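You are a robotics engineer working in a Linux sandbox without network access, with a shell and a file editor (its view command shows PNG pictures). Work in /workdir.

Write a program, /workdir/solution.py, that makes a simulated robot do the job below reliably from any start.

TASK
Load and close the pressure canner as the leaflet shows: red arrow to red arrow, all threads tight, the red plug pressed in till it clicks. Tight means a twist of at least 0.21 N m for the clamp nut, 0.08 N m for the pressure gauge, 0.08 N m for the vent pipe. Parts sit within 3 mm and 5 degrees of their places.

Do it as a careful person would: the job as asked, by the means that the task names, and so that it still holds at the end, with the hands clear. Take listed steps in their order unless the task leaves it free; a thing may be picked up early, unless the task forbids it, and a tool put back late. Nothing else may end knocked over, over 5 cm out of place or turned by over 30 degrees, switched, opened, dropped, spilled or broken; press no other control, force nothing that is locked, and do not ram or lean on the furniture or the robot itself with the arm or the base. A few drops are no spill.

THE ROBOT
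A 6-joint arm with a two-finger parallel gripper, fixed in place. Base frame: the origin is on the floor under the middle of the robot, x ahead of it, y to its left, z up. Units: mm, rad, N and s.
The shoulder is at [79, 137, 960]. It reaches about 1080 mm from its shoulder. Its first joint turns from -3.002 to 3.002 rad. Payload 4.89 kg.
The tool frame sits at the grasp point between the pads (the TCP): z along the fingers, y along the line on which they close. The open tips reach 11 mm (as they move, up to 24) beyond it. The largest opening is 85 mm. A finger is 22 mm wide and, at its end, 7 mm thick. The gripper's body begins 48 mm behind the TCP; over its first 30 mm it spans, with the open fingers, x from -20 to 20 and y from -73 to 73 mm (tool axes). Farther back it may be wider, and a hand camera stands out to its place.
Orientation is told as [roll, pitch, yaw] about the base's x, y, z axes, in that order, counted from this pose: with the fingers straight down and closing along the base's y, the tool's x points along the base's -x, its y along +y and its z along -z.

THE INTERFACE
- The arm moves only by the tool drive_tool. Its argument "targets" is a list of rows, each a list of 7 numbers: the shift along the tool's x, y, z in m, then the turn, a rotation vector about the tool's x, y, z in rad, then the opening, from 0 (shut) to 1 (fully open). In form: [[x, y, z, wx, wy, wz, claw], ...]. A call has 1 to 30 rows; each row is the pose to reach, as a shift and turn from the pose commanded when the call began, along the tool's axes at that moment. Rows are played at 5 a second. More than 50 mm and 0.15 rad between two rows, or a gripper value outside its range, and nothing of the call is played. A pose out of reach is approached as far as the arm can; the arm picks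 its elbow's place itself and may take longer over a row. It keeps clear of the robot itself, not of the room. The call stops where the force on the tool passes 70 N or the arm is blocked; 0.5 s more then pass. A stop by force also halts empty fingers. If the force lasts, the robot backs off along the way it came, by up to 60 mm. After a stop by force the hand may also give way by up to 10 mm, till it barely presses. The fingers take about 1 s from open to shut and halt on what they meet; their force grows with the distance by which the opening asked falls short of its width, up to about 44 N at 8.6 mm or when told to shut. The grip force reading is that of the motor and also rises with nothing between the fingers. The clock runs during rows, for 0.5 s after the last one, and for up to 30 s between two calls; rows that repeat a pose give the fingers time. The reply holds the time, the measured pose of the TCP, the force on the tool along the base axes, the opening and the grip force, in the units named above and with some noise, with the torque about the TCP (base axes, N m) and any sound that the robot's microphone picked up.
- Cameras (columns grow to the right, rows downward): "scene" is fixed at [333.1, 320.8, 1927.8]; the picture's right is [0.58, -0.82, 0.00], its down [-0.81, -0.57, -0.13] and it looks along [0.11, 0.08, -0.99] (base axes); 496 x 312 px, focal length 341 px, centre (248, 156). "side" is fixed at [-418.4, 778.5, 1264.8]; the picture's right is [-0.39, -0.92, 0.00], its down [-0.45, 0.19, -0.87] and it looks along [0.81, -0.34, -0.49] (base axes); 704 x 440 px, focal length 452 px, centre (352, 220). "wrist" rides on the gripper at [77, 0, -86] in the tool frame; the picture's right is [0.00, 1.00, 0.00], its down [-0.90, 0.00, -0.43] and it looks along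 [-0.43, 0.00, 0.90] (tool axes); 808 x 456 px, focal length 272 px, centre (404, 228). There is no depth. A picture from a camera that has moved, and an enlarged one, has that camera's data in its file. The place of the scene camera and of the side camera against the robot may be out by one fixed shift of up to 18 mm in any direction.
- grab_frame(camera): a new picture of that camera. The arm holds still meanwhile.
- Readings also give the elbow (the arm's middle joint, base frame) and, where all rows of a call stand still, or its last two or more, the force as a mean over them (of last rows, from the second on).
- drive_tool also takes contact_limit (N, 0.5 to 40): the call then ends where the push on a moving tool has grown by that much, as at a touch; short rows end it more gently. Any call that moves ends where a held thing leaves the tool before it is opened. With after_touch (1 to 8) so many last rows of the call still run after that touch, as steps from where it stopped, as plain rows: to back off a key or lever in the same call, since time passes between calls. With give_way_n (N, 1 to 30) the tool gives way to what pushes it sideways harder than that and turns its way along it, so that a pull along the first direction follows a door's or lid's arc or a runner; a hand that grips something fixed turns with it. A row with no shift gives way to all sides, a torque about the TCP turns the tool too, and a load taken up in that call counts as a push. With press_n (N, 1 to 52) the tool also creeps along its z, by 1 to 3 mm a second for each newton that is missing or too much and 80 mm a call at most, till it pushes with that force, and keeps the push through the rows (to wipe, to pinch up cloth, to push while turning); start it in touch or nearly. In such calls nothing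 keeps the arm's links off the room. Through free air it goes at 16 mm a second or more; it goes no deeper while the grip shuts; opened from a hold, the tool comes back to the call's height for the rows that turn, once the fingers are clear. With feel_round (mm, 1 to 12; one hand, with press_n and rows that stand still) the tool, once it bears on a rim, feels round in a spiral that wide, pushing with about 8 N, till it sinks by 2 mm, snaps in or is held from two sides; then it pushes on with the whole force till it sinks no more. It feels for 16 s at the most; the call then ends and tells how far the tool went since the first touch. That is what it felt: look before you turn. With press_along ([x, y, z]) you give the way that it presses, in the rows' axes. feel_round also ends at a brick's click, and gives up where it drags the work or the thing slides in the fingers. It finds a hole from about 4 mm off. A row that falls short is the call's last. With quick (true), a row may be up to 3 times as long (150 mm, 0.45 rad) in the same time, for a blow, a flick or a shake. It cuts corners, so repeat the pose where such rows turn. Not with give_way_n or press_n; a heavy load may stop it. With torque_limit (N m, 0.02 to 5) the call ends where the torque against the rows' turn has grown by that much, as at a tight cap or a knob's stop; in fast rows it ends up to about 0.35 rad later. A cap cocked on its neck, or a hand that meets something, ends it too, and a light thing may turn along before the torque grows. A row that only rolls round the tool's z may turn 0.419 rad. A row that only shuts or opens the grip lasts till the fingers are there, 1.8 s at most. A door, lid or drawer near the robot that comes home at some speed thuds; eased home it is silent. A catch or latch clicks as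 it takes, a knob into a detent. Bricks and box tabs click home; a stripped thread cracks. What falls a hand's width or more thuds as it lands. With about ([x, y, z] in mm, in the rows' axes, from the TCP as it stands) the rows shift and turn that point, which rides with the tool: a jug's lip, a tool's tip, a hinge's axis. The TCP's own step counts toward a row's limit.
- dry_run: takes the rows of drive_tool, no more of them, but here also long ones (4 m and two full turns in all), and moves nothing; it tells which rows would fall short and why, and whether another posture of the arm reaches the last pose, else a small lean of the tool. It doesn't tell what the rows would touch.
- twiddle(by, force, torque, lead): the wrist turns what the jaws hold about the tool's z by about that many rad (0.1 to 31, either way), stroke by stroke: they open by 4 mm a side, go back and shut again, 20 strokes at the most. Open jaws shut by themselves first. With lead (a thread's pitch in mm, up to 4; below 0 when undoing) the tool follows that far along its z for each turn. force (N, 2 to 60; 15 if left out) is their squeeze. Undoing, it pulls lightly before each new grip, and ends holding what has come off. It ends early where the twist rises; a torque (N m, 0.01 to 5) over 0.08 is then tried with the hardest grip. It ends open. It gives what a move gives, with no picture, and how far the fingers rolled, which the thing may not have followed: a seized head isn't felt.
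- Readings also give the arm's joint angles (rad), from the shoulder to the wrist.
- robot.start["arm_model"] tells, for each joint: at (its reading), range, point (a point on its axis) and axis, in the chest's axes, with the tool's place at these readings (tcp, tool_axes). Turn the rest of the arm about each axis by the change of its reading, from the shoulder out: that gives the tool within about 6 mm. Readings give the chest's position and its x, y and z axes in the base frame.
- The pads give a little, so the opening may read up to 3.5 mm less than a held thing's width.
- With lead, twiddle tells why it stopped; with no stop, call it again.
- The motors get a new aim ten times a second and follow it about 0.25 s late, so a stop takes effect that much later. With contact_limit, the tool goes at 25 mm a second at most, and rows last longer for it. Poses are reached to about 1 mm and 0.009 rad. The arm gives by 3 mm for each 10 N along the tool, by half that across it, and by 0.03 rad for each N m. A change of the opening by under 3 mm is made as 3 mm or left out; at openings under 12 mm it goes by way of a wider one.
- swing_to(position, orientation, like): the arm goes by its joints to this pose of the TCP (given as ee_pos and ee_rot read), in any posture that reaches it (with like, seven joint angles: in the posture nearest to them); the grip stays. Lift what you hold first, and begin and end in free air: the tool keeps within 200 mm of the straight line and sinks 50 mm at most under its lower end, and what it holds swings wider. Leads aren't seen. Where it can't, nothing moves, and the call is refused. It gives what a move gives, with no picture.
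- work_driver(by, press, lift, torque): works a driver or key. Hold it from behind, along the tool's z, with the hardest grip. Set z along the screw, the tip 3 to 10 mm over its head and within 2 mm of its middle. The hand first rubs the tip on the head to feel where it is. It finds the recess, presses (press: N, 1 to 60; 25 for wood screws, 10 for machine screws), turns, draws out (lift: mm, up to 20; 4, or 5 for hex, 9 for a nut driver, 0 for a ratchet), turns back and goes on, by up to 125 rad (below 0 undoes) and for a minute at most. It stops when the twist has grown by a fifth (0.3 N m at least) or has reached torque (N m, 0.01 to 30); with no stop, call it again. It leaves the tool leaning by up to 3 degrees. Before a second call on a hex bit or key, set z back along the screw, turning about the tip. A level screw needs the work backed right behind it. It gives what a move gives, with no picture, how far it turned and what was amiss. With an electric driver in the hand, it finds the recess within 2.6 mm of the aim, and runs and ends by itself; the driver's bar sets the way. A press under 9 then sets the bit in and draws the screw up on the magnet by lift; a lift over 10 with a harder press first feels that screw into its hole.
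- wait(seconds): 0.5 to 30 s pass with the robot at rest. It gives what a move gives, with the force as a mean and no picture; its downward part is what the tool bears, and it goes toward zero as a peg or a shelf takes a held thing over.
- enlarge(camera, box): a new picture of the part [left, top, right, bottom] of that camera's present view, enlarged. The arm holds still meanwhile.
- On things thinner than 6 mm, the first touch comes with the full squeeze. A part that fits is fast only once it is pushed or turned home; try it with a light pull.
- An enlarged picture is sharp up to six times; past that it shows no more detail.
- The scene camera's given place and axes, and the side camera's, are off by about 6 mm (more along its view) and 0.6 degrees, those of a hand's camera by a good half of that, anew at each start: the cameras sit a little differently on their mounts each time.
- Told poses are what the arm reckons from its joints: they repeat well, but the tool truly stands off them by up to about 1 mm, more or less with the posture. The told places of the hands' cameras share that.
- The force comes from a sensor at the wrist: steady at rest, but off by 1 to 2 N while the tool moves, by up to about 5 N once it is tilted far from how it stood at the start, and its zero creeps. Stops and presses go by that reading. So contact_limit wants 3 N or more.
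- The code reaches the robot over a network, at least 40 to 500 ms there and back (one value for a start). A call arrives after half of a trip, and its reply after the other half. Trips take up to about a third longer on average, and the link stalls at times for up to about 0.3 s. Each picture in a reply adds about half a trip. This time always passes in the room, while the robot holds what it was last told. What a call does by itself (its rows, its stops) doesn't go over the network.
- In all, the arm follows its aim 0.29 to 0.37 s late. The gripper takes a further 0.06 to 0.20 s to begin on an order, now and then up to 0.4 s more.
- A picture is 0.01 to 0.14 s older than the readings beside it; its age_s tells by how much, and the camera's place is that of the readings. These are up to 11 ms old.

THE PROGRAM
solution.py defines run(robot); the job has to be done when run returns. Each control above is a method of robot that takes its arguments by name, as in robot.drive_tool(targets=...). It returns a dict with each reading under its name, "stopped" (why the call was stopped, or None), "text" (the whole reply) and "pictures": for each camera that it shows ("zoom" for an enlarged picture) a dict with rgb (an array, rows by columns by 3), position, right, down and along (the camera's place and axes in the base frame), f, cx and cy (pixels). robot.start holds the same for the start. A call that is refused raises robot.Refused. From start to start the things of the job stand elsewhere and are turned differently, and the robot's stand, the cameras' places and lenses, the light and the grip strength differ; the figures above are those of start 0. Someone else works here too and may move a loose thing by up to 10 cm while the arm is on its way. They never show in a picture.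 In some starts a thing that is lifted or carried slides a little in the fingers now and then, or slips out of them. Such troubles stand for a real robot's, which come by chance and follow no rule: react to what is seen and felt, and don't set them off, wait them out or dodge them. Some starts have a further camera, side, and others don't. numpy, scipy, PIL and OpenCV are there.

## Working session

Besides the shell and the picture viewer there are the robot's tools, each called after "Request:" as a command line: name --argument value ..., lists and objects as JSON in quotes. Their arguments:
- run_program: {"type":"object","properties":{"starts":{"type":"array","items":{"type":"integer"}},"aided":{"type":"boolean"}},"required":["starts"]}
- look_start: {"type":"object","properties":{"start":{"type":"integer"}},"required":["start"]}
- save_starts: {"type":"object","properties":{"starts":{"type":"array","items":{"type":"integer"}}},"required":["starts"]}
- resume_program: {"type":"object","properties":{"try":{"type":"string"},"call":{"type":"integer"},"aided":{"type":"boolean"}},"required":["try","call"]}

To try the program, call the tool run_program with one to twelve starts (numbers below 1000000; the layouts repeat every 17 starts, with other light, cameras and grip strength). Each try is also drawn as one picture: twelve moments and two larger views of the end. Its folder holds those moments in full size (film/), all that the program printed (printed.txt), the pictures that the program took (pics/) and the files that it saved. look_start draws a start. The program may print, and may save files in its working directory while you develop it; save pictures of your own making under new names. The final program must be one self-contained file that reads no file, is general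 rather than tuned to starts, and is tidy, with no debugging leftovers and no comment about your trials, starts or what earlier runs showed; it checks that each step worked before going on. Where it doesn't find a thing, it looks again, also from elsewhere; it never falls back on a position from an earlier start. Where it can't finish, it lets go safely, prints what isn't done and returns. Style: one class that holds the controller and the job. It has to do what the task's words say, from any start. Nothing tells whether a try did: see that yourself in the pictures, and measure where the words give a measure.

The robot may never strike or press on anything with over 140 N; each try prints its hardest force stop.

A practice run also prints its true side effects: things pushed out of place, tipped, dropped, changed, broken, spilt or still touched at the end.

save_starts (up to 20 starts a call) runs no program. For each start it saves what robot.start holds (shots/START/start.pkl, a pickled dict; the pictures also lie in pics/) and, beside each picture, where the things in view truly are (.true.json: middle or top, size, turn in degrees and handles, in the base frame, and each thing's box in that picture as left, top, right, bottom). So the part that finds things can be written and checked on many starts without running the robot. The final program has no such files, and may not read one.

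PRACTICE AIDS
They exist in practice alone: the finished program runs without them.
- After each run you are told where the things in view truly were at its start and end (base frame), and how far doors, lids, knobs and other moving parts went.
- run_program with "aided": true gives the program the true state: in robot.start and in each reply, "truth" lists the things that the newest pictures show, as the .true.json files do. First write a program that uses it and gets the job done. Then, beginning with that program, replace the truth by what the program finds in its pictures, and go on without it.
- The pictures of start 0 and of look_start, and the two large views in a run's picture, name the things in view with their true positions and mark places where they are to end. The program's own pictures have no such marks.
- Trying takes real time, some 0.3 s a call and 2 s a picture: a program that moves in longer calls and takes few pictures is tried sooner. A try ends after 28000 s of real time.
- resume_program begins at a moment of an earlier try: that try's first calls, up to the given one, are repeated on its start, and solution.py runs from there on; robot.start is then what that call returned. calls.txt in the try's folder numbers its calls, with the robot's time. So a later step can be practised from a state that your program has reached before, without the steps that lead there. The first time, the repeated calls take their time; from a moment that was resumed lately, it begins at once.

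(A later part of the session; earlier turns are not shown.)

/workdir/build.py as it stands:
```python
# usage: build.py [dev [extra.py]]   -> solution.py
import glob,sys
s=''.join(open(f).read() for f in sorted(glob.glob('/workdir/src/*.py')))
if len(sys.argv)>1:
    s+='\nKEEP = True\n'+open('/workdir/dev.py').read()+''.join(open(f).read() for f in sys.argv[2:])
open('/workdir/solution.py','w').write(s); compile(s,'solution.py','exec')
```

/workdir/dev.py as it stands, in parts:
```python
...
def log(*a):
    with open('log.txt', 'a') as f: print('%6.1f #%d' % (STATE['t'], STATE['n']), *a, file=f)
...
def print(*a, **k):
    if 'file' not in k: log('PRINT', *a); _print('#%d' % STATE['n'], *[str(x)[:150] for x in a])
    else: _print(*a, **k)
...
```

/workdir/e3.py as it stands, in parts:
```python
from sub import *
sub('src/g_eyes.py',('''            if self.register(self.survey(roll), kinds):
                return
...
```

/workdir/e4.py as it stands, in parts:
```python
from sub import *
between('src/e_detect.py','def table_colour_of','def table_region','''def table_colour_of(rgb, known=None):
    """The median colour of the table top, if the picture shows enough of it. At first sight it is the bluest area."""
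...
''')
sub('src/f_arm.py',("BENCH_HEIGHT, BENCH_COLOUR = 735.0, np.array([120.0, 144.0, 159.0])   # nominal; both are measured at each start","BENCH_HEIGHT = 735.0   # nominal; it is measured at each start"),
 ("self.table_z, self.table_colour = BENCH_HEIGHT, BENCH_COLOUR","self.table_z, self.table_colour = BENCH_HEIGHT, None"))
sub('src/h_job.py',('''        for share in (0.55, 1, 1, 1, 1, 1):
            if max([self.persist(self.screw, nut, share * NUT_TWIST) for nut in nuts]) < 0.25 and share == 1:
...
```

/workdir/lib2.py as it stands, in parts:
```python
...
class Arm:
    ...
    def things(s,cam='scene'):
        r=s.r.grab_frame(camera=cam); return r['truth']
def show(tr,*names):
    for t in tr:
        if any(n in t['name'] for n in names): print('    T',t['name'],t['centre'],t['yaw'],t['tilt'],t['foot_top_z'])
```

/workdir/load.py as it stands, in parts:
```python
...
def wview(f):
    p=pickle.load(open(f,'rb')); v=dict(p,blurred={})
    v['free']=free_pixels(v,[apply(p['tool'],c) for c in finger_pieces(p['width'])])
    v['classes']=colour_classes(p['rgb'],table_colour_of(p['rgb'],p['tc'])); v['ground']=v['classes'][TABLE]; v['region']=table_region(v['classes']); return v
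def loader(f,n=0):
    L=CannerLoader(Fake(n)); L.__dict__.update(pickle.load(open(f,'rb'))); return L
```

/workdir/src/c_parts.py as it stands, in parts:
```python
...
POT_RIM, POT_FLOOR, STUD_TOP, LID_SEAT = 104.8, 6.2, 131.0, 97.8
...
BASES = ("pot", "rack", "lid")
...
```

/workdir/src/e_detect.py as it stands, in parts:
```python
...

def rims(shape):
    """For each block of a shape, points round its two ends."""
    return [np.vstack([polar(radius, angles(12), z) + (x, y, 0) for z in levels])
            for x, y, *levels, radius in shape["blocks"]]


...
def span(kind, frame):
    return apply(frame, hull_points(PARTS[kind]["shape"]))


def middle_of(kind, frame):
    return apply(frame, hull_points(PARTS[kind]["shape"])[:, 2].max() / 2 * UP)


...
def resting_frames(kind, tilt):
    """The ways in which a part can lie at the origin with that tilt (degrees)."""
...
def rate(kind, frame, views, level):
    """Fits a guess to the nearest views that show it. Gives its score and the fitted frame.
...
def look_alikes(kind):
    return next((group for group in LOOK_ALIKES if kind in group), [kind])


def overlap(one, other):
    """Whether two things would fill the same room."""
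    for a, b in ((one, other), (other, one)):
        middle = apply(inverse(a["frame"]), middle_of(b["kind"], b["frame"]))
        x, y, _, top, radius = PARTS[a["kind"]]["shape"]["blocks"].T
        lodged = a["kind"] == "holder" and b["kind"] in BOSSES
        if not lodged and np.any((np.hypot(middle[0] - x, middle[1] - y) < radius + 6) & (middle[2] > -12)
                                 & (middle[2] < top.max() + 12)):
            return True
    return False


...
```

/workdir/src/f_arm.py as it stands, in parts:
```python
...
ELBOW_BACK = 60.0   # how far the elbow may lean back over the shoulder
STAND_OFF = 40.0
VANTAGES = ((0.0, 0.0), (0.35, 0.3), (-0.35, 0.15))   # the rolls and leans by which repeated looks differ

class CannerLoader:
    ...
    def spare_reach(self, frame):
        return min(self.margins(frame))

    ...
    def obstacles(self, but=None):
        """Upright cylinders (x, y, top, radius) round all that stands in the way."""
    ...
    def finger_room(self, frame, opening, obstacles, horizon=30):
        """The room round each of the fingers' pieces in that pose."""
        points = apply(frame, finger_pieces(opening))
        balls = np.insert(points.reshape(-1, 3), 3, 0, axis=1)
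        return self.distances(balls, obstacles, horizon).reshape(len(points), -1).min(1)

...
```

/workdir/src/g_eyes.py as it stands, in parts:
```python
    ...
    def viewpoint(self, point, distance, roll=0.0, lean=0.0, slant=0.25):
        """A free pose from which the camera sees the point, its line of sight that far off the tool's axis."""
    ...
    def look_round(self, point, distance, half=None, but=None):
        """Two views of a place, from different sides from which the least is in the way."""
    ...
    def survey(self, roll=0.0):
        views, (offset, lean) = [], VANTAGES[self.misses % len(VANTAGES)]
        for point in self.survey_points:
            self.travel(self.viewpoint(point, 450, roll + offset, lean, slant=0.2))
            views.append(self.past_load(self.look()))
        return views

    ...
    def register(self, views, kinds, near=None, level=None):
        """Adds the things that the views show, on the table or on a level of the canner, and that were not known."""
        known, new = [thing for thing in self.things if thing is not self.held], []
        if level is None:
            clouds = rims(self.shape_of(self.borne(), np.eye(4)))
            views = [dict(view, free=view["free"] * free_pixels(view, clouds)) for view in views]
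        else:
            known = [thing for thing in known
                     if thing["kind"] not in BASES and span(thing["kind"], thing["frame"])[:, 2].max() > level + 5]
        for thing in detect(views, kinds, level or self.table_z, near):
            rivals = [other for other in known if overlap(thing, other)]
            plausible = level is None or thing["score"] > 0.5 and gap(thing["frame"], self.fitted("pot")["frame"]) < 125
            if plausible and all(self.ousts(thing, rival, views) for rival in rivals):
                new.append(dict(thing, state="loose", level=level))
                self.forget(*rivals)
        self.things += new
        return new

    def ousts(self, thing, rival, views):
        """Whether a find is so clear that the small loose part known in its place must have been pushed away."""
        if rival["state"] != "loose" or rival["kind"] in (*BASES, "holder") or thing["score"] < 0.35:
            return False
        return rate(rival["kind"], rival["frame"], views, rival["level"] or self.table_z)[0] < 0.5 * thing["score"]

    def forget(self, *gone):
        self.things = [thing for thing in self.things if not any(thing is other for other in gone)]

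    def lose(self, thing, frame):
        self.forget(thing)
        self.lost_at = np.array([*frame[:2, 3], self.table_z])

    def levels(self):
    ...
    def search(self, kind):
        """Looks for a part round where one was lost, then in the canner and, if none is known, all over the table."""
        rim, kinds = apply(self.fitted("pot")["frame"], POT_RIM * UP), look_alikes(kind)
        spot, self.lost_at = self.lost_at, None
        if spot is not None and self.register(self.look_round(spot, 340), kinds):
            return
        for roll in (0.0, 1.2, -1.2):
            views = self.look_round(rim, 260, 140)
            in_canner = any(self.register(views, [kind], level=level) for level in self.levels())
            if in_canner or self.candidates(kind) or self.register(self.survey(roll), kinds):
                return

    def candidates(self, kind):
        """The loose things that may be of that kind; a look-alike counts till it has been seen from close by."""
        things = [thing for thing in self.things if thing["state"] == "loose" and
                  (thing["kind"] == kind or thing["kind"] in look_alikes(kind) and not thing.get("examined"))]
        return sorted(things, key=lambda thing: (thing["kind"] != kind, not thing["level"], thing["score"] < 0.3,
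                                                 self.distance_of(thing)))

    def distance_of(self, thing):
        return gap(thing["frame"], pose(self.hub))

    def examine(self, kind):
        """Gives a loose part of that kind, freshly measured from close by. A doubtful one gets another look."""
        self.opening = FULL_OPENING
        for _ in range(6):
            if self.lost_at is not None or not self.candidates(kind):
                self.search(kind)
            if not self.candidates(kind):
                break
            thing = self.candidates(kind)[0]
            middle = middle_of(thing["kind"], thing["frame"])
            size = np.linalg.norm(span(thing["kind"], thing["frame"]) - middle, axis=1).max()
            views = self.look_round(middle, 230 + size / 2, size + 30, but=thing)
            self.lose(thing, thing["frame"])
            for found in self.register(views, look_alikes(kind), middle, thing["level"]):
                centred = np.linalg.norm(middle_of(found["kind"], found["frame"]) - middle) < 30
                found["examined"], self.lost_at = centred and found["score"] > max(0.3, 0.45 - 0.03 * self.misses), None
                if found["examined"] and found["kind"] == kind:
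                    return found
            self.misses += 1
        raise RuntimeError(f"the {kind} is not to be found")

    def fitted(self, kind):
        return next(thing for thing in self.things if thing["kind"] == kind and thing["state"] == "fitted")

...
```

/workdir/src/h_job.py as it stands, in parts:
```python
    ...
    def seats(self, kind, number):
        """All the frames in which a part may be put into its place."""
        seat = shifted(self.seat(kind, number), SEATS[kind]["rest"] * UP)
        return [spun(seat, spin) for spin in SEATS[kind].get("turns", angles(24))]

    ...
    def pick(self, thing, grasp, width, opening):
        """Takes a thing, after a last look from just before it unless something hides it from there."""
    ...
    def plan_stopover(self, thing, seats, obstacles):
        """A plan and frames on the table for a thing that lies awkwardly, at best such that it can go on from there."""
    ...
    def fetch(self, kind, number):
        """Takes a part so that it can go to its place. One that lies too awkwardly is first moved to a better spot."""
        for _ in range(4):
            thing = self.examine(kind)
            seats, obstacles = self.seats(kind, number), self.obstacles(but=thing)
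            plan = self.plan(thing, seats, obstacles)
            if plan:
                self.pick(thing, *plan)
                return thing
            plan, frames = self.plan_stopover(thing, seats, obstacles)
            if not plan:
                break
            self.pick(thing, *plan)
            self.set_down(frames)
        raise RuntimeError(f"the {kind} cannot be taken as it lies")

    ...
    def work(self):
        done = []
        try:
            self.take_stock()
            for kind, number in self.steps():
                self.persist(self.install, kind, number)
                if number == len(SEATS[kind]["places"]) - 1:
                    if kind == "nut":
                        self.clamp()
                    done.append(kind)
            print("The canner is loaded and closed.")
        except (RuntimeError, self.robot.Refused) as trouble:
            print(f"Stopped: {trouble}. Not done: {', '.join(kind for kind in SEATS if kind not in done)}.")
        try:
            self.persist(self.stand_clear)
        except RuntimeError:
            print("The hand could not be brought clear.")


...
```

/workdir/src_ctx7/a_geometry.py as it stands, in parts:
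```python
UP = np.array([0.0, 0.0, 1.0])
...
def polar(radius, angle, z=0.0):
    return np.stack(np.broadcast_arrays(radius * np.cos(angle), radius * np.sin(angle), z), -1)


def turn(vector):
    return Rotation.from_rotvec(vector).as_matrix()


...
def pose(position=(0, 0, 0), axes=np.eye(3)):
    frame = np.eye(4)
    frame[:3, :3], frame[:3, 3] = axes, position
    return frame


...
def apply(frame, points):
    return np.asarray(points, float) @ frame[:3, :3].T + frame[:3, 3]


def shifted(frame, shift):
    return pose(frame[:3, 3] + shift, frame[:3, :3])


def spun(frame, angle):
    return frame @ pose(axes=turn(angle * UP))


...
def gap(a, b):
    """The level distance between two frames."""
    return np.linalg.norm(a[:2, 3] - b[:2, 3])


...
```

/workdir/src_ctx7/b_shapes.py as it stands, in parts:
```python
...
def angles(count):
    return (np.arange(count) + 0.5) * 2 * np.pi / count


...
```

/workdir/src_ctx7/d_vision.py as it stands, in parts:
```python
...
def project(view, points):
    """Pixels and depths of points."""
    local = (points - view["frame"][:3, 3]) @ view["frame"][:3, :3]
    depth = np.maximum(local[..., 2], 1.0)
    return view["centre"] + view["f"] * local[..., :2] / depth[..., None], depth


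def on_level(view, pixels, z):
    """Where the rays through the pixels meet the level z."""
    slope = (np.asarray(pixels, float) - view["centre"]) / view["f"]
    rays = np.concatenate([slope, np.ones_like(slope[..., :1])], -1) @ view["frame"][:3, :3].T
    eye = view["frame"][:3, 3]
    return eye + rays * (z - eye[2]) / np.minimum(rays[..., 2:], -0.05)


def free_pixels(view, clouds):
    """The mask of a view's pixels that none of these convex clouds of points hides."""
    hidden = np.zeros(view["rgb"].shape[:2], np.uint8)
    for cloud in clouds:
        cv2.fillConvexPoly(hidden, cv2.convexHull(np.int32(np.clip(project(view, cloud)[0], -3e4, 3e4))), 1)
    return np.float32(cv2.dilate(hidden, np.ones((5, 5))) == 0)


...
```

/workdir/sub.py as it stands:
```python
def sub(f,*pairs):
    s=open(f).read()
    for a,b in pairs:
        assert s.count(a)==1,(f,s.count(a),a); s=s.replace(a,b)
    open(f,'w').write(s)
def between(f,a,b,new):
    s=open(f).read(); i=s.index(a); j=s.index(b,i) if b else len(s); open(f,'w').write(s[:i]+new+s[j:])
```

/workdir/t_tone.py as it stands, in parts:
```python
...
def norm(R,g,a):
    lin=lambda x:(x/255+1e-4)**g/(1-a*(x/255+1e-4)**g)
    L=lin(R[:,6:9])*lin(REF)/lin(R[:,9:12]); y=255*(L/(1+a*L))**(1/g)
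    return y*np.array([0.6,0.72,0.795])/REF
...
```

View /workdir/v/m.png

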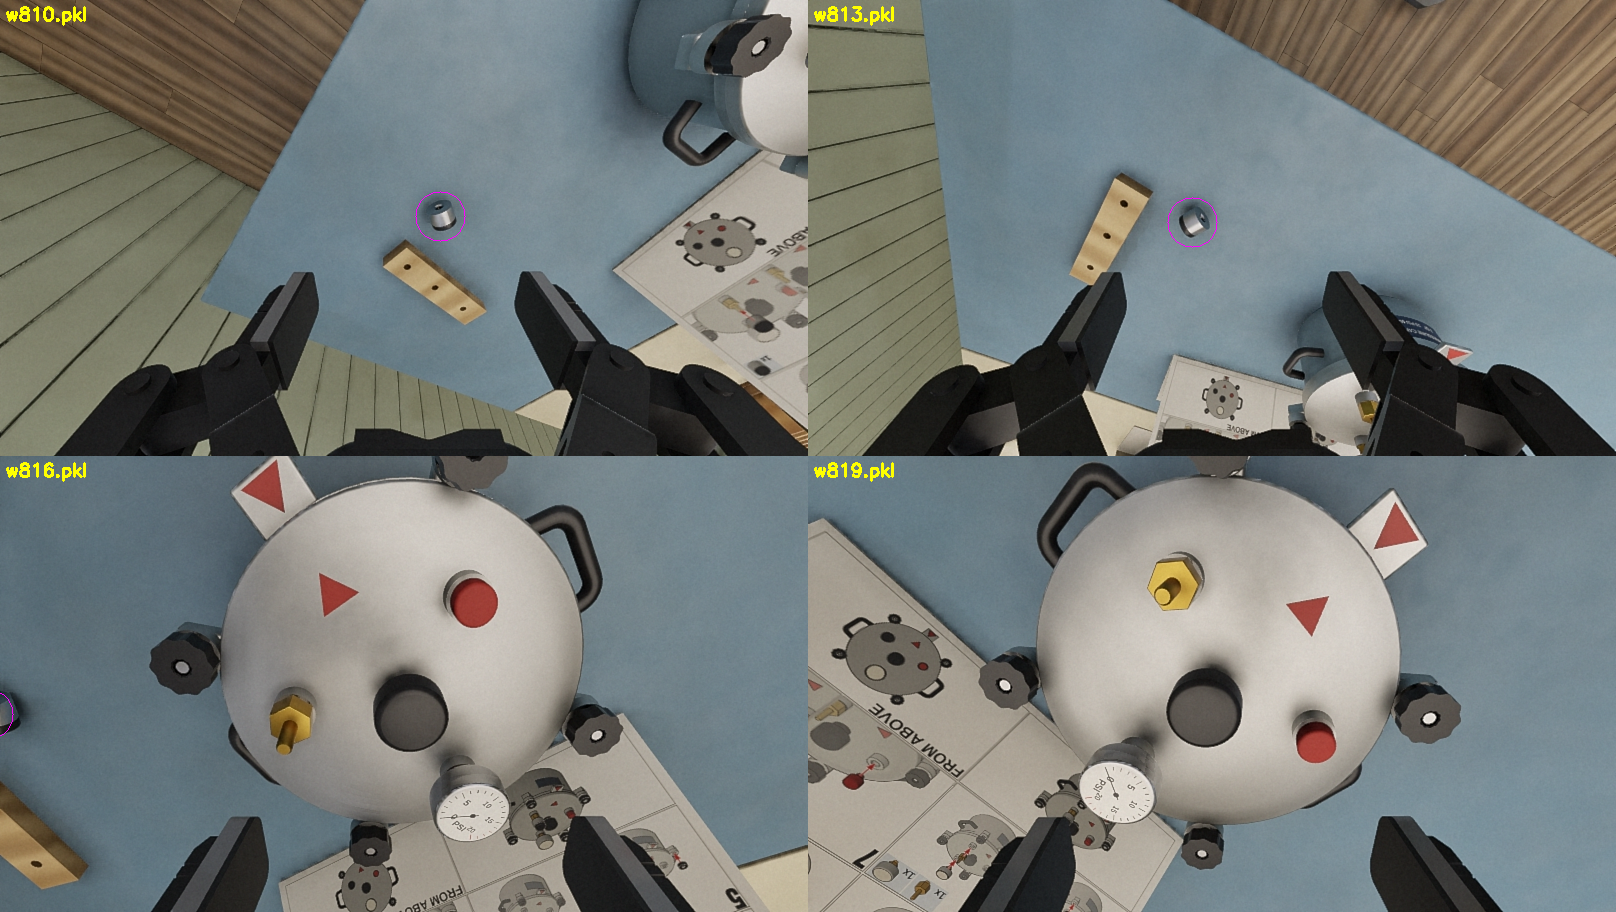

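```bash
cd /workdir && cat > e5.py <<'E'
from sub import *
sub('src/e_detect.py',
('''def rims(shape):''','''def specks(view, level):
    """Points on that level under patches of a small part's size that are not table, whatever their colour."""
    mask = np.uint8((view["ground"] < 0.5) * view["free"]) * cv2.erode(view["region"], np.ones((7, 7)))
    mask = cv2.morphologyEx(cv2.morphologyEx(mask, cv2.MORPH_CLOSE, np.ones((5, 5))), cv2.MORPH_OPEN, np.ones((4, 4)))
    _, _, stats, centres = cv2.connectedComponentsWithStats(mask)
    points = on_level(view, centres[1:], level + 12)
    areas = stats[1:, cv2.CC_STAT_AREA] * (project(view, points)[1] / view["f"]) ** 2
    return points[(areas > 120) & (areas < 5000)] - 12 * UP


def rims(shape):'''))
sub('src/g_eyes.py',
('''            plausible = level is None or thing["score"] > 0.5 and gap(thing["frame"], self.fitted("pot")["frame"]) < 125
            if plausible''','''            in_canner = thing["score"] > 0.5 and gap(thing["frame"], self.fitted("pot")["frame"]) < 125
            plausible = in_canner if level else self.distance_of(thing) < FARTHEST
            if plausible'''),
('''        if spot is not None and self.register(self.look_round(spot, 340), kinds):
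''','''        if spot is not None and self.scan(self.look_round(spot, 340), kind):
'''),
('''or self.candidates(kind) or self.register(self.survey(roll), kinds):
                return
''','''or self.candidates(kind) or self.scan(self.survey(roll), kind):
                return

    def scan(self, views, kind):
        """Adds the parts of that kind that lie on the table and, as doubtful ones, unknown specks that two views show."""
        new = self.register(views, look_alikes(kind))
        known = [span(thing["kind"], thing["frame"]) for thing in self.things]
        sightings = [specks(dict(view, free=view["free"] * free_pixels(view, known)), self.table_z) for view in views]
        for point in np.vstack(sightings):
            thing = {"kind": kind, "frame": pose(point), "score": 0.25, "state": "loose", "level": None}
            agreed = sum(np.any(np.linalg.norm(points - point, axis=1) < 20) for points in sightings) > 1
            if agreed and self.distance_of(thing) < FARTHEST and not any(overlap(thing, old) for old in self.things):
                new.append(thing)
                self.things.append(thing)
        return new

    def review(self, thing):
        """Forgets the small parts round a thing that a closer look does not bear out. Gives whether there were any."""
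        near = [other for other in self.things if other is not thing and is_small(other)
                and gap(other["frame"], thing["frame"]) < 110]
        views = near and self.look_round(middle_of(thing["kind"], thing["frame"]), 280, 140, but=thing)
        gone = [other for other in near if self.clearness(other, views) < 0.3]
        self.forget(*gone)
        return bool(gone)
'''),
('''        rim, kinds = apply(self.fitted("pot")["frame"], POT_RIM * UP), look_alikes(kind)
''','''        rim = apply(self.fitted("pot")["frame"], POT_RIM * UP)
'''),
('''        if rival["state"] != "loose" or rival["kind"] in (*BASES, "holder") or thing["score"] < 0.35:
            return False
        return rate(rival["kind"], rival["frame"], views, rival["level"] or self.table_z)[0] < 0.5 * thing["score"]
''','''        return is_small(rival) and thing["score"] > 0.35 and self.clearness(rival, views) < 0.5 * thing["score"]

    def clearness(self, thing, views):
        return rate(thing["kind"], thing["frame"], views, thing["level"] or self.table_z)[0]
'''),
('''            views = self.look_round(middle, 230 + size / 2, size + 30, but=thing)
            self.lose(thing, thing["frame"])
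''','''            try:
                views = self.look_round(middle, 230 + size / 2, size + 30, but=thing)
            finally:
                self.forget(thing)
                self.lost_at = self.ground_under(thing["frame"]) if thing["score"] > 0.3 else None
'''),
('''        self.lost_at = np.array([*frame[:2, 3], self.table_z])
''','''        self.lost_at = self.ground_under(frame)

    def ground_under(self, frame):
        return np.array([*frame[:2, 3], self.table_z])
'''))
sub('src/e_detect.py',
('''def overlap(one, other):''','''def is_small(thing):
    """Whether a thing is one of the small parts and lies loose."""
    return thing["state"] == "loose" and thing["kind"] not in (*BASES, "holder")


def overlap(one, other):'''))
sub('src/f_arm.py',('''STAND_OFF = 40.0
''','''FARTHEST = 1120.0   # nothing that is farther from the shoulder can be a part of the job
STAND_OFF = 40.0
'''))
sub('src/h_job.py',
('''            seats, obstacles = self.seats(kind, number), self.obstacles(but=thing)
            plan = self.plan(thing, seats, obstacles)
            if plan:
                self.pick(thing, *plan)
                return thing
            plan, frames = self.plan_stopover(thing, seats, obstacles)
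''','''            seats = self.seats(kind, number)
            plan = self.plan(thing, seats, self.obstacles(but=thing))
            if not plan and self.review(thing):
                plan = self.plan(thing, seats, self.obstacles(but=thing))
            if plan:
                self.pick(thing, *plan)
                return thing
            plan, frames = self.plan_stopover(thing, seats, self.obstacles(but=thing))
'''),
('''                    done.append(kind)
''','''                    done.append(kind)
                    self.forget(*[thing for thing in self.things
                                  if is_small(thing) and set(look_alikes(thing["kind"])) <= set(done)])
'''))
E
python e5.py; cat > t_a.py <<'E'
from load import *
L=loader('runs/021_start307/s807_weight0.pkl',307)
vs=[wview(f'runs/021_start307/w{n}.pkl') for n in (810,813)]
for v in vs: v['ground']=np.maximum(v['ground'],0.7*(1-free_pixels(v,[span('pot',L.fitted('pot')['frame'])])))
print([(x['kind'],x['frame'][:3,3],x['score']) for x in L.scan(vs,'weight')])
for d in (1000,1060,1120):
    for m in range(3):
        L.misses=m; off,lean=VANTAGES[m]
        try: print(d,m,[L.viewpoint(L.hub*(1,1,0)+polar(d,0.5,750),245,off+r,lean,0.3)[2,2].round(2) for r in (-0.7, 0.7, -1.5, 1.5, -2.4, 2.4)])
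        except RuntimeError as e: print(d,m,e)
L=loader('runs/021_start316/s712_pipe0.pkl',316)
t=L.candidates('pipe')[0]; g=L.candidates('gauge')[0]
for ns in ((697,701),(706,710),(715,719)):
    try: vs=[wview(f'runs/021_start316/w{n}.pkl') for n in ns]; print('phantom',L.clearness(g,vs),'pipe',L.clearness(t,vs))
    except Exception as e: print(e)
L.forget(g); obs=L.obstacles(but=t); seats=L.seats('pipe',0)
t0=time.time(); print(L.plan(t,seats,obs)); p,fr=L.plan_stopover(t,seats,obs); print(p, fr and fr[0][:3,3],time.time()-t0)
if p: tool=t['frame']@p[0]; print(L.spare_reach(tool),L.finger_room(tool,p[2],obs).min())
E
OMP_NUM_THREADS=1 timeout 200 python t_a.py; awk 'length>120{print FILENAME":"FNR": "$0}' src/*.py
```

```text
[('weight', array([700.1 , 320.53, 733.92]), 0.25)]
1000 0 [np.float64(-0.94), np.float64(-0.94), np.float64(-0.96), np.float64(-0.96), np.float64(-0.96), np.float64(-0.96)]
1000 1 [np.float64(-0.94), np.float64(-0.96), np.float64(-0.94), np.float64(-0.96), np.float64(-0.96), np.float64(-0.96)]
1000 2 [np.float64(-0.94), np.float64(-0.94), np.float64(-0.96), np.float64(-0.96), np.float64(-0.96), np.float64(-0.96)]
1060 0 [np.float64(-0.88), np.float64(-0.88), np.float64(-0.88), np.float64(-0.88), np.float64(-0.88), np.float64(-0.88)]
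1060 1 [np.float64(-0.88), np.float64(-0.88), np.float64(-0.88), np.float64(-0.88), np.float64(-0.88), np.float64(-0.9)]
1060 2 [np.float64(-0.88), np.float64(-0.88), np.float64(-0.88), np.float64(-0.88), np.float64(-0.88), np.float64(-0.88)]
1120 0 [np.float64(-0.76), np.float64(-0.76), np.float64(-0.76), np.float64(-0.76), np.float64(-0.76), np.float64(-0.8)]
1120 1 [np.float64(-0.76), np.float64(-0.76), np.float64(-0.76), np.float64(-0.76), np.float64(-0.76), np.float64(-0.8)]
1120 2 [np.float64(-0.76), np.float64(-0.76), np.float64(-0.76), np.float64(-0.76), np.float64(-0.8), np.float64(-0.76)]
phantom 0.00023698113417630628 pipe 0.8310032250275821
phantom 0.00023725474468900916 pipe 0.7793161812887344
phantom 0.00015233666492791577 pipe 0.7820404433870131
None
(array([[  0.5 ,   0.  ,   0.86, -16.42],
       [  0.86,  -0.  ,  -0.5 ,   9.59],
       [  0.  ,   1.  ,  -0.  ,  22.  ],
       [  0.  ,   0.  ,   0.  ,   1.  ]]), np.float64(44.0), np.float64(66.0)) [770.   125.   744.04] 0.3108060359954834
13.890237750158121 5.681926274677608
src/g_eyes.py:214:         """Adds the parts of that kind that lie on the table and, as doubtful ones, unknown specks that two views show."""
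```

```bash
cd /workdir && python - <<'E'
from sub import *
sub('src/g_eyes.py',('"""Adds the parts of that kind that lie on the table and, as doubtful ones, unknown specks that two views show."""','"""Adds the parts of that kind on the table and, as doubtful ones, any unknown specks that two views show."""'))
import glob,re,numpy as np
for f in sorted(glob.glob('runs/*/log.txt')):
    L=open(f).read().split('\n')
    for i,l in enumerate(L):
        m=re.search(r'the (\w+) has been moved',l)
        if m:
            k=m.group(1); pat=re.compile(r'register.*?'+k+r' [\d.]+ \[ *(-?\d+) +(-?\d+)')
            b=[pat.search(x) for x in L[:i] if pat.search(x)]; a=[pat.search(x) for x in L[i:] if pat.search(x)]
            if a and b:
                p=np.array(b[-1].groups(),float); q=np.array(a[0].groups(),float)
                print(f[5:-8],k,p,q,'moved %.0f'%np.linalg.norm(p-q),'dist %.0f -> %.0f'%(np.hypot(p[0]-60,p[1]),np.hypot(q[0]-60,q[1])))
E
cat > t_a.py <<'E'
from load import *
L=loader('runs/021_start316/s712_pipe0.pkl',316)
t=L.candidates('pipe')[0]; g=L.candidates('gauge')[0]; L.forget(g); seats=L.seats('pipe',0)
h=[x for x in L.things if x['kind']=='holder'][0]; rng=np.random.default_rng(0); f0,h0=t['frame'].copy(),h['frame'].copy()
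ok=0
for k in range(16):
    t['frame']=shifted(f0,rng.normal(0,1.5,3)*(1,1,.5)); h['frame']=spun(shifted(h0,rng.normal(0,3,3)*(1,1,.3)),rng.normal(0,.03))
    p,fr=L.plan_stopover(t,seats,L.obstacles(but=t)); ok+=bool(p)
print(ok,'of 16')
L.forget(h,*L.candidates('plug'))
for kind,tilt in (('pipe',90),('jar',0),('gauge',0),('plug',0),('nut',0),('weight',0)):
  for d in (1020,1050,1080,1100):
    res=''
    for fr in (resting_frames(kind,tilt)[::2] if tilt else [pose()]):
        th=dict(kind=kind,frame=shifted(fr,L.hub*(1,1,0)+polar(d,0.3,L.table_z)),level=None,state='loose')
        obs=L.obstacles(but=t); s=L.seats(kind,0) if kind!='jar' else None
        if kind=='jar': res+='s' if L.plan_stopover(th,[pose((600,300,L.table_z),turn(a*UP)) for a in angles(24)],obs)[0] else '-'; continue
        res+='d' if L.plan(th,s,obs) else 's' if L.plan_stopover(th,s,obs)[0] else '-'
    print(kind,d,res,flush=True)
E
OMP_NUM_THREADS=1 timeout 400 python t_a.py
```

```text
010_start10 pipe [1021.  336.] [1021.  336.] moved 0 dist 1018 -> 1018
010_start10 pipe [1021.  336.] [1021.  336.] moved 0 dist 1018 -> 1018
010_start10 pipe [1021.  336.] [1020.  336.] moved 1 dist 1018 -> 1017
010_start10 pipe [1021.  336.] [1021.  336.] moved 0 dist 1018 -> 1018
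010_start10 pipe [1020.  336.] [1020.  336.] moved 0 dist 1017 -> 1017
010_start10 pipe [1021.  336.] [1020.  336.] moved 1 dist 1018 -> 1017
010_start10 pipe [1021.  336.] [1021.  336.] moved 0 dist 1018 -> 1018
010_start10 pipe [1021.  336.] [1020.  336.] moved 1 dist 1018 -> 1017
010_start10 pipe [1021.  336.] [1021.  336.] moved 0 dist 1018 -> 1018
015_start24 jar [599. 265.] [633. 196.] moved 77 dist 601 -> 606
016_start105 nut [150. 510.] [198. 467.] moved 64 dist 518 -> 487
016_start116 rack [758. 361.] [800. 451.] moved 99 dist 786 -> 867
016_start216 jar [511. 255.] [490. 192.] moved 66 dist 518 -> 471
016_start8 rack [740. 289.] [724. 337.] moved 51 dist 739 -> 745
017_start1 jar [824. 124.] [795.  78.] moved 54 dist 774 -> 739
019_start118 plug [465. 107.] [539.  26.] moved 110 dist 419 -> 480
019_start8 weight [306. 470.] [306. 470.] moved 0 dist 530 -> 530
020_start1 rack [712. 413.] [660. 467.] moved 75 dist 772 -> 760
020_start6 plug [407. 227.] [473. 201.] moved 71 dist 415 -> 459
021_start301 rack [712. 272.] [659. 287.] moved 55 dist 706 -> 664
021_start305 plug [465. 107.] [499. 147.] moved 52 dist 419 -> 463
021_start316 rack [803. 386.] [833. 456.] moved 76 dist 837 -> 897
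16 of 16
pipe 1020 ss-ssddddss-
pipe 1050 s--ss-dd-ss-
pipe 1080 ------d-----
pipe 1100 ------------
jar 1020 s
jar 1050 s
jar 1080 -
jar 1100 -
gauge 1020 d
gauge 1050 d
gauge 1080 -
gauge 1100 -
plug 1020 d
plug 1050 d
plug 1080 -
plug 1100 -
nut 1020 d
nut 1050 d
nut 1080 -
nut 1100 -
weight 1020 d
weight 1050 d
weight 1080 -
weight 1100 -
```

```bash
cd /workdir && python build.py dev
```

```text
(no output)
```

Request:
run_program --starts '[324,333,308,309,310,313]' --aided false

```text
start 324: the program ran to its end; ended at 1527 s after 783 calls; force stops 0; side effects: none; picture: runs/022_start324/film.png
truly, at the start (base frame, mm): canner pot middle [510.0, 593.0, 800.0], turned -35.0 degrees; jar rack middle [712.0, 413.0, 779.0], turned -45.0 degrees; small relish jar middle [496.0, 316.0, 770.0], turned 26.0 degrees; small relish jar middle [824.0, 124.0, 770.0], turned -67.0 degrees; small relish jar middle [625.0, 225.0, 770.0], turned -102.0 degrees; small relish jar middle [702.0, 151.0, 770.0], turned -12.0 degrees; canner lid middle [290.0, 774.0, 761.0], turned -48.0 degrees; regulator weight middle [567.0, 279.0, 748.0], turned -115.0 degrees; clamp nut middle [92.0, 723.0, 743.0], turned 3.0 degrees; clamp nut middle [255.0, 596.0, 743.0], turned -108.0 degrees; clamp nut middle [105.0, 813.0, 743.0], turned -13.0 degrees; clamp nut middle [393.0, 419.0, 743.0], turned 151.0 degrees; pressure gauge middle [910.0, 324.0, 756.0], turned -10.0 degrees; vent pipe middle [749.0, 210.0, 745.0], turned 43.0 degrees; safety plug middle [789.0, 507.0, 746.0], turned 78.0 degrees
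truly, at the end (base frame, mm): canner pot middle [509.0, 593.0, 800.0], turned -35.0 degrees; jar rack middle [515.0, 602.0, 785.0], turned -36.0 degrees; small relish jar middle [506.0, 654.0, 781.0], turned 104.0 degrees; small relish jar middle [566.0, 612.0, 781.0], turned -51.0 degrees; small relish jar middle [463.0, 593.0, 781.0], turned -100.0 degrees; small relish jar middle [523.0, 551.0, 781.0], turned 80.0 degrees; canner lid middle [516.0, 602.0, 859.0], turned -35.0 degrees; regulator weight middle [544.0, 545.0, 897.0], turned -98.0 degrees; clamp nut middle [496.0, 720.0, 858.0], turned -46.0 degrees; clamp nut middle [398.0, 583.0, 858.0], turned -169.0 degrees; clamp nut middle [536.0, 485.0, 858.0], turned -108.0 degrees; clamp nut middle [633.0, 623.0, 858.0], turned 113.0 degrees; pressure gauge middle [553.0, 655.0, 879.0], turned 68.0 degrees; vent pipe middle [543.0, 544.0, 880.0], turned -148.0 degrees; safety plug middle [452.0, 608.0, 868.0], turned 95.0 degrees; leaflet middle [734.0, 789.0, 868.0], turned -37.0 degrees
#595 Trying again: the pipe has been moved.
#782 The canner is loaded and closed.

start 333: the program ran to its end; ended at 1801 s after 829 calls; force stops 0; side effects: none; picture: runs/022_start333/film.png
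truly, at the start (base frame, mm): canner pot middle [554.0, 568.0, 800.0], turned -41.0 degrees; jar rack middle [803.0, 386.0, 779.0], turned -47.0 degrees; small relish jar middle [664.0, 285.0, 770.0], turned 156.0 degrees; small relish jar middle [784.0, 214.0, 770.0], turned 136.0 degrees; small relish jar middle [890.0, 137.0, 770.0], turned -151.0 degrees; small relish jar middle [1044.0, 250.0, 770.0], turned 118.0 degrees; canner lid middle [398.0, 813.0, 761.0], turned 126.0 degrees; regulator weight middle [733.0, 626.0, 748.0], turned -30.0 degrees; clamp nut middle [291.0, 653.0, 743.0], turned 128.0 degrees; clamp nut middle [454.0, 411.0, 743.0], turned -41.0 degrees; clamp nut middle [227.0, 709.0, 743.0], turned 72.0 degrees; clamp nut middle [338.0, 528.0, 743.0], turned 101.0 degrees; pressure gauge middle [955.0, 338.0, 768.0], turned -38.0 degrees; vent pipe middle [1019.0, 357.0, 745.0], turned 95.0 degrees; safety plug middle [914.0, 221.0, 746.0], turned -3.0 degrees
truly, at the end (base frame, mm): canner pot middle [554.0, 567.0, 800.0], turned -42.0 degrees; jar rack middle [565.0, 574.0, 785.0], turned -46.0 degrees; small relish jar middle [564.0, 625.0, 781.0], turned -138.0 degrees; small relish jar middle [616.0, 574.0, 781.0], turned 129.0 degrees; small relish jar middle [513.0, 573.0, 781.0], turned -146.0 degrees; small relish jar middle [564.0, 522.0, 781.0], turned 22.0 degrees; canner lid middle [562.0, 577.0, 859.0], turned -42.0 degrees; regulator weight middle [581.0, 515.0, 897.0], turned -155.0 degrees; clamp nut middle [555.0, 695.0, 858.0], turned 84.0 degrees; clamp nut middle [681.0, 582.0, 858.0], turned -76.0 degrees; clamp nut middle [568.0, 457.0, 858.0], turned 5.0 degrees; clamp nut middle [443.0, 570.0, 858.0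], turned 57.0 degrees; pressure gauge middle [605.0, 624.0, 879.0], turned -17.0 degrees; vent pipe middle [581.0, 516.0, 880.0], turned 42.0 degrees; safety plug middle [499.0, 590.0, 868.0], turned 83.0 degrees; leaflet middle [791.0, 802.0, 868.0], turned -40.0 degrees
#135 Trying again: the jar does not go into its place.
#147 Trying again: the jar does not go into its place.
#702 Trying again: the pipe slipped out of the fingers.
#828 The canner is loaded and closed.

start 308: the program ran to its end; ended at 1673 s after 801 calls; force stops 0; side effects: none; picture: runs/022_start308/film.png
truly, at the start (base frame, mm): canner pot middle [525.0, 526.0, 800.0], turned -45.0 degrees; jar rack middle [770.0, 383.0, 779.0], turned 41.0 degrees; small relish jar middle [473.0, 345.0, 770.0], turned -19.0 degrees; small relish jar middle [587.0, 302.0, 770.0], turned -76.0 degrees; small relish jar middle [674.0, 157.0, 770.0], turned -178.0 degrees; small relish jar middle [842.0, 72.0, 770.0], turned -98.0 degrees; canner lid middle [279.0, 833.0, 761.0], turned 151.0 degrees; regulator weight middle [323.0, 605.0, 748.0], turned -97.0 degrees; clamp nut middle [342.0, 472.0, 743.0], turned 6.0 degrees; clamp nut middle [244.0, 623.0, 743.0], turned 128.0 degrees; clamp nut middle [394.0, 430.0, 743.0], turned -15.0 degrees; clamp nut middle [284.0, 535.0, 743.0], turned 25.0 degrees; pressure gauge middle [941.0, 226.0, 756.0], turned -45.0 degrees; vent pipe middle [708.0, 240.0, 745.0], turned 28.0 degrees; safety plug middle [554.0, 202.0, 746.0], turned 131.0 degrees
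truly, at the end (base frame, mm): canner pot middle [524.0, 527.0, 800.0], turned -45.0 degrees; jar rack middle [533.0, 535.0, 785.0], turned 45.0 degrees; small relish jar middle [534.0, 587.0, 781.0], turned 33.0 degrees; small relish jar middle [481.0, 535.0, 781.0], turned -84.0 degrees; small relish jar middle [533.0, 483.0, 781.0], turned -96.0 degrees; small relish jar middle [586.0, 535.0, 781.0], turned -91.0 degrees; canner lid middle [533.0, 536.0, 859.0], turned -46.0 degrees; regulator weight middle [549.0, 474.0, 897.0], turned -120.0 degrees; clamp nut middle [413.0, 536.0, 858.0], turned 8.0 degrees; clamp nut middle [532.0, 416.0, 858.0], turned 70.0 degrees; clamp nut middle [651.0, 535.0, 858.0], turned -42.0 degrees; clamp nut middle [533.0, 654.0, 858.0], turned -21.0 degrees; pressure gauge middle [579.0, 580.0, 879.0], turned -18.0 degrees; vent pipe middle [549.0, 474.0, 880.0], turned -143.0 degrees; safety plug middle [471.0, 553.0, 868.0], turned 153.0 degrees; leaflet middle [741.0, 804.0, 868.0], turned -54.0 degrees
#247 Trying again: the nut has been moved.
#800 The canner is loaded and closed.

start 309: the program ran to its end; ended at 1838 s after 781 calls; force stops 0; side effects: none; picture: runs/022_start309/film.png
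truly, at the start (base frame, mm): canner pot middle [466.0, 466.0, 800.0], turned -39.0 degrees; jar rack middle [677.0, 306.0, 779.0], turned -45.0 degrees; small relish jar middle [398.0, 303.0, 770.0], turned -41.0 degrees; small relish jar middle [583.0, 162.0, 770.0], turned 172.0 degrees; small relish jar middle [855.0, 83.0, 770.0], turned 137.0 degrees; small relish jar middle [735.0, 1.0, 770.0], turned -53.0 degrees; canner lid middle [294.0, 834.0, 761.0], turned 72.0 degrees; regulator weight middle [315.0, 373.0, 748.0], turned 27.0 degrees; clamp nut middle [167.0, 690.0, 743.0], turned 47.0 degrees; clamp nut middle [64.0, 690.0, 743.0], turned 121.0 degrees; clamp nut middle [151.0, 510.0, 743.0], turned -78.0 degrees; clamp nut middle [224.0, 539.0, 743.0], turned 17.0 degrees; pressure gauge middle [909.0, 196.0, 756.0], turned -13.0 degrees; vent pipe middle [603.0, 26.0, 745.0], turned 108.0 degrees; safety plug middle [629.0, -4.0, 746.0], turned -60.0 degrees; fittings holder middle [781.0, 202.0, 745.0], turned -45.0 degrees
truly, at the end (base frame, mm): canner pot middle [466.0, 467.0, 800.0], turned -39.0 degrees; jar rack middle [470.0, 476.0, 785.0], turned -40.0 degrees; small relish jar middle [466.0, 528.0, 781.0], turned 22.0 degrees; small relish jar middle [419.0, 471.0, 781.0], turned -177.0 degrees; small relish jar middle [523.0, 481.0, 781.0], turned 148.0 degrees; small relish jar middle [476.0, 425.0, 781.0], turned -115.0 degrees; canner lid middle [473.0, 475.0, 859.0], turned -40.0 degrees; regulator weight middle [495.0, 416.0, 897.0], turned 10.0 degrees; clamp nut middle [485.0, 357.0, 858.0], turned -38.0 degrees; clamp nut middle [462.0, 594.0, 858.0], turned 57.0 degrees; clamp nut middle [592.0, 487.0, 858.0], turned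 -138.0 degrees; clamp nut middle [355.0, 464.0, 858.0], turned -29.0 degrees; pressure gauge middle [514.0, 524.0, 879.0], turned 20.0 degrees; vent pipe middle [495.0, 415.0, 880.0], turned -10.0 degrees; safety plug middle [410.0, 486.0, 868.0], turned -2.0 degrees; leaflet middle [781.0, 656.0, 868.0], turned -49.0 degrees
#64 Trying again: the jar has been moved.
#780 The canner is loaded and closed.

start 310: the program ran to its end; ended at 1664 s after 808 calls; force stops 0; side effects: none; picture: runs/022_start310/film.png
truly, at the start (base frame, mm): canner pot middle [444.0, 633.0, 800.0], turned -128.0 degrees; jar rack middle [647.0, 458.0, 779.0], turned -45.0 degrees; small relish jar middle [399.0, 318.0, 770.0], turned -26.0 degrees; small relish jar middle [487.0, 363.0, 770.0], turned 19.0 degrees; small relish jar middle [658.0, 101.0, 770.0], turned 155.0 degrees; small relish jar middle [842.0, 224.0, 770.0], turned 0.0 degrees; canner lid middle [146.0, 875.0, 761.0], turned 42.0 degrees; regulator weight middle [377.0, 430.0, 748.0], turned -103.0 degrees; clamp nut middle [241.0, 716.0, 743.0], turned 131.0 degrees; clamp nut middle [276.0, 471.0, 743.0], turned 40.0 degrees; clamp nut middle [-61.0, 798.0, 743.0], turned -20.0 degrees; clamp nut middle [265.0, 772.0, 743.0], turned -120.0 degrees; pressure gauge middle [578.0, 233.0, 756.0], turned 1.0 degrees; vent pipe middle [505.0, 183.0, 745.0], turned 145.0 degrees; safety plug middle [565.0, 134.0, 746.0], turned 126.0 degrees
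truly, at the end (base frame, mm): canner pot middle [443.0, 632.0, 800.0], turned -129.0 degrees; jar rack middle [453.0, 621.0, 785.0], turned -40.0 degrees; small relish jar middle [448.0, 673.0, 781.0], turned 31.0 degrees; small relish jar middle [400.0, 618.0, 781.0], turned 5.0 degrees; small relish jar middle [456.0, 569.0, 781.0], turned 79.0 degrees; small relish jar middle [504.0, 625.0, 781.0], turned 12.0 degrees; canner lid middle [452.0, 625.0, 859.0], turned -129.0 degrees; regulator weight middle [392.0, 601.0, 897.0], turned -10.0 degrees; clamp nut middle [571.0, 637.0, 858.0], turned 79.0 degrees; clamp nut middle [465.0, 506.0, 858.0], turned 5.0 degrees; clamp nut middle [334.0, 612.0, 858.0], turned -86.0 degrees; clamp nut middle [439.0, 743.0, 858.0], turned -156.0 degrees; pressure gauge middle [502.0, 585.0, 879.0], turned 41.0 degrees; vent pipe middle [392.0, 602.0, 880.0], turned 97.0 degrees; safety plug middle [462.0, 688.0, 868.0], turned 171.0 degrees; leaflet middle [601.0, 860.0, 868.0], turned -44.0 degrees
#248 Trying again: the nut has been moved.
#772 Trying again: the weight slipped out of the fingers.
#807 The canner is loaded and closed.

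start 313: the program ran to its end; ended at 1671 s after 773 calls; force stops 0; side effects: none; picture: runs/022_start313/film.png
truly, at the start (base frame, mm): canner pot middle [622.0, 565.0, 800.0], turned -48.0 degrees; jar rack middle [821.0, 380.0, 779.0], turned 121.0 degrees; small relish jar middle [578.0, 356.0, 770.0], turned 42.0 degrees; small relish jar middle [598.0, 266.0, 770.0], turned 33.0 degrees; small relish jar middle [705.0, 226.0, 770.0], turned 123.0 degrees; small relish jar middle [913.0, 94.0, 770.0], turned -135.0 degrees; canner lid middle [378.0, 714.0, 761.0], turned -46.0 degrees; regulator weight middle [516.0, 320.0, 748.0], turned -176.0 degrees; clamp nut middle [275.0, 860.0, 743.0], turned -114.0 degrees; clamp nut middle [154.0, 791.0, 743.0], turned -176.0 degrees; clamp nut middle [206.0, 663.0, 743.0], turned -120.0 degrees; clamp nut middle [502.0, 424.0, 743.0], turned -118.0 degrees; pressure gauge middle [978.0, 207.0, 756.0], turned 75.0 degrees; vent pipe middle [1020.0, 263.0, 745.0], turned 81.0 degrees; safety plug middle [643.0, 310.0, 746.0], turned 138.0 degrees
truly, at the end (base frame, mm): canner pot middle [620.0, 565.0, 800.0], turned -48.0 degrees; jar rack middle [629.0, 572.0, 785.0], turned 132.0 degrees; small relish jar middle [577.0, 575.0, 781.0], turned 31.0 degrees; small relish jar middle [632.0, 624.0, 781.0], turned 97.0 degrees; small relish jar middle [627.0, 519.0, 781.0], turned 22.0 degrees; small relish jar middle [681.0, 570.0, 781.0], turned -131.0 degrees; canner lid middle [630.0, 573.0, 859.0], turned -48.0 degrees; regulator weight middle [643.0, 511.0, 897.0], turned -153.0 degrees; clamp nut middle [622.0, 454.0, 858.0], turned 180.0 degrees; clamp nut middle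 [636.0, 692.0, 858.0], turned 105.0 degrees; clamp nut middle [510.0, 580.0, 858.0], turned -167.0 degrees; clamp nut middle [748.0, 566.0, 858.0], turned -137.0 degrees; pressure gauge middle [678.0, 615.0, 879.0], turned 109.0 degrees; vent pipe middle [643.0, 510.0, 880.0], turned -145.0 degrees; safety plug middle [569.0, 593.0, 868.0], turned 157.0 degrees; leaflet middle [877.0, 696.0, 868.0], turned -37.0 degrees
#772 The canner is loaded and closed.
```

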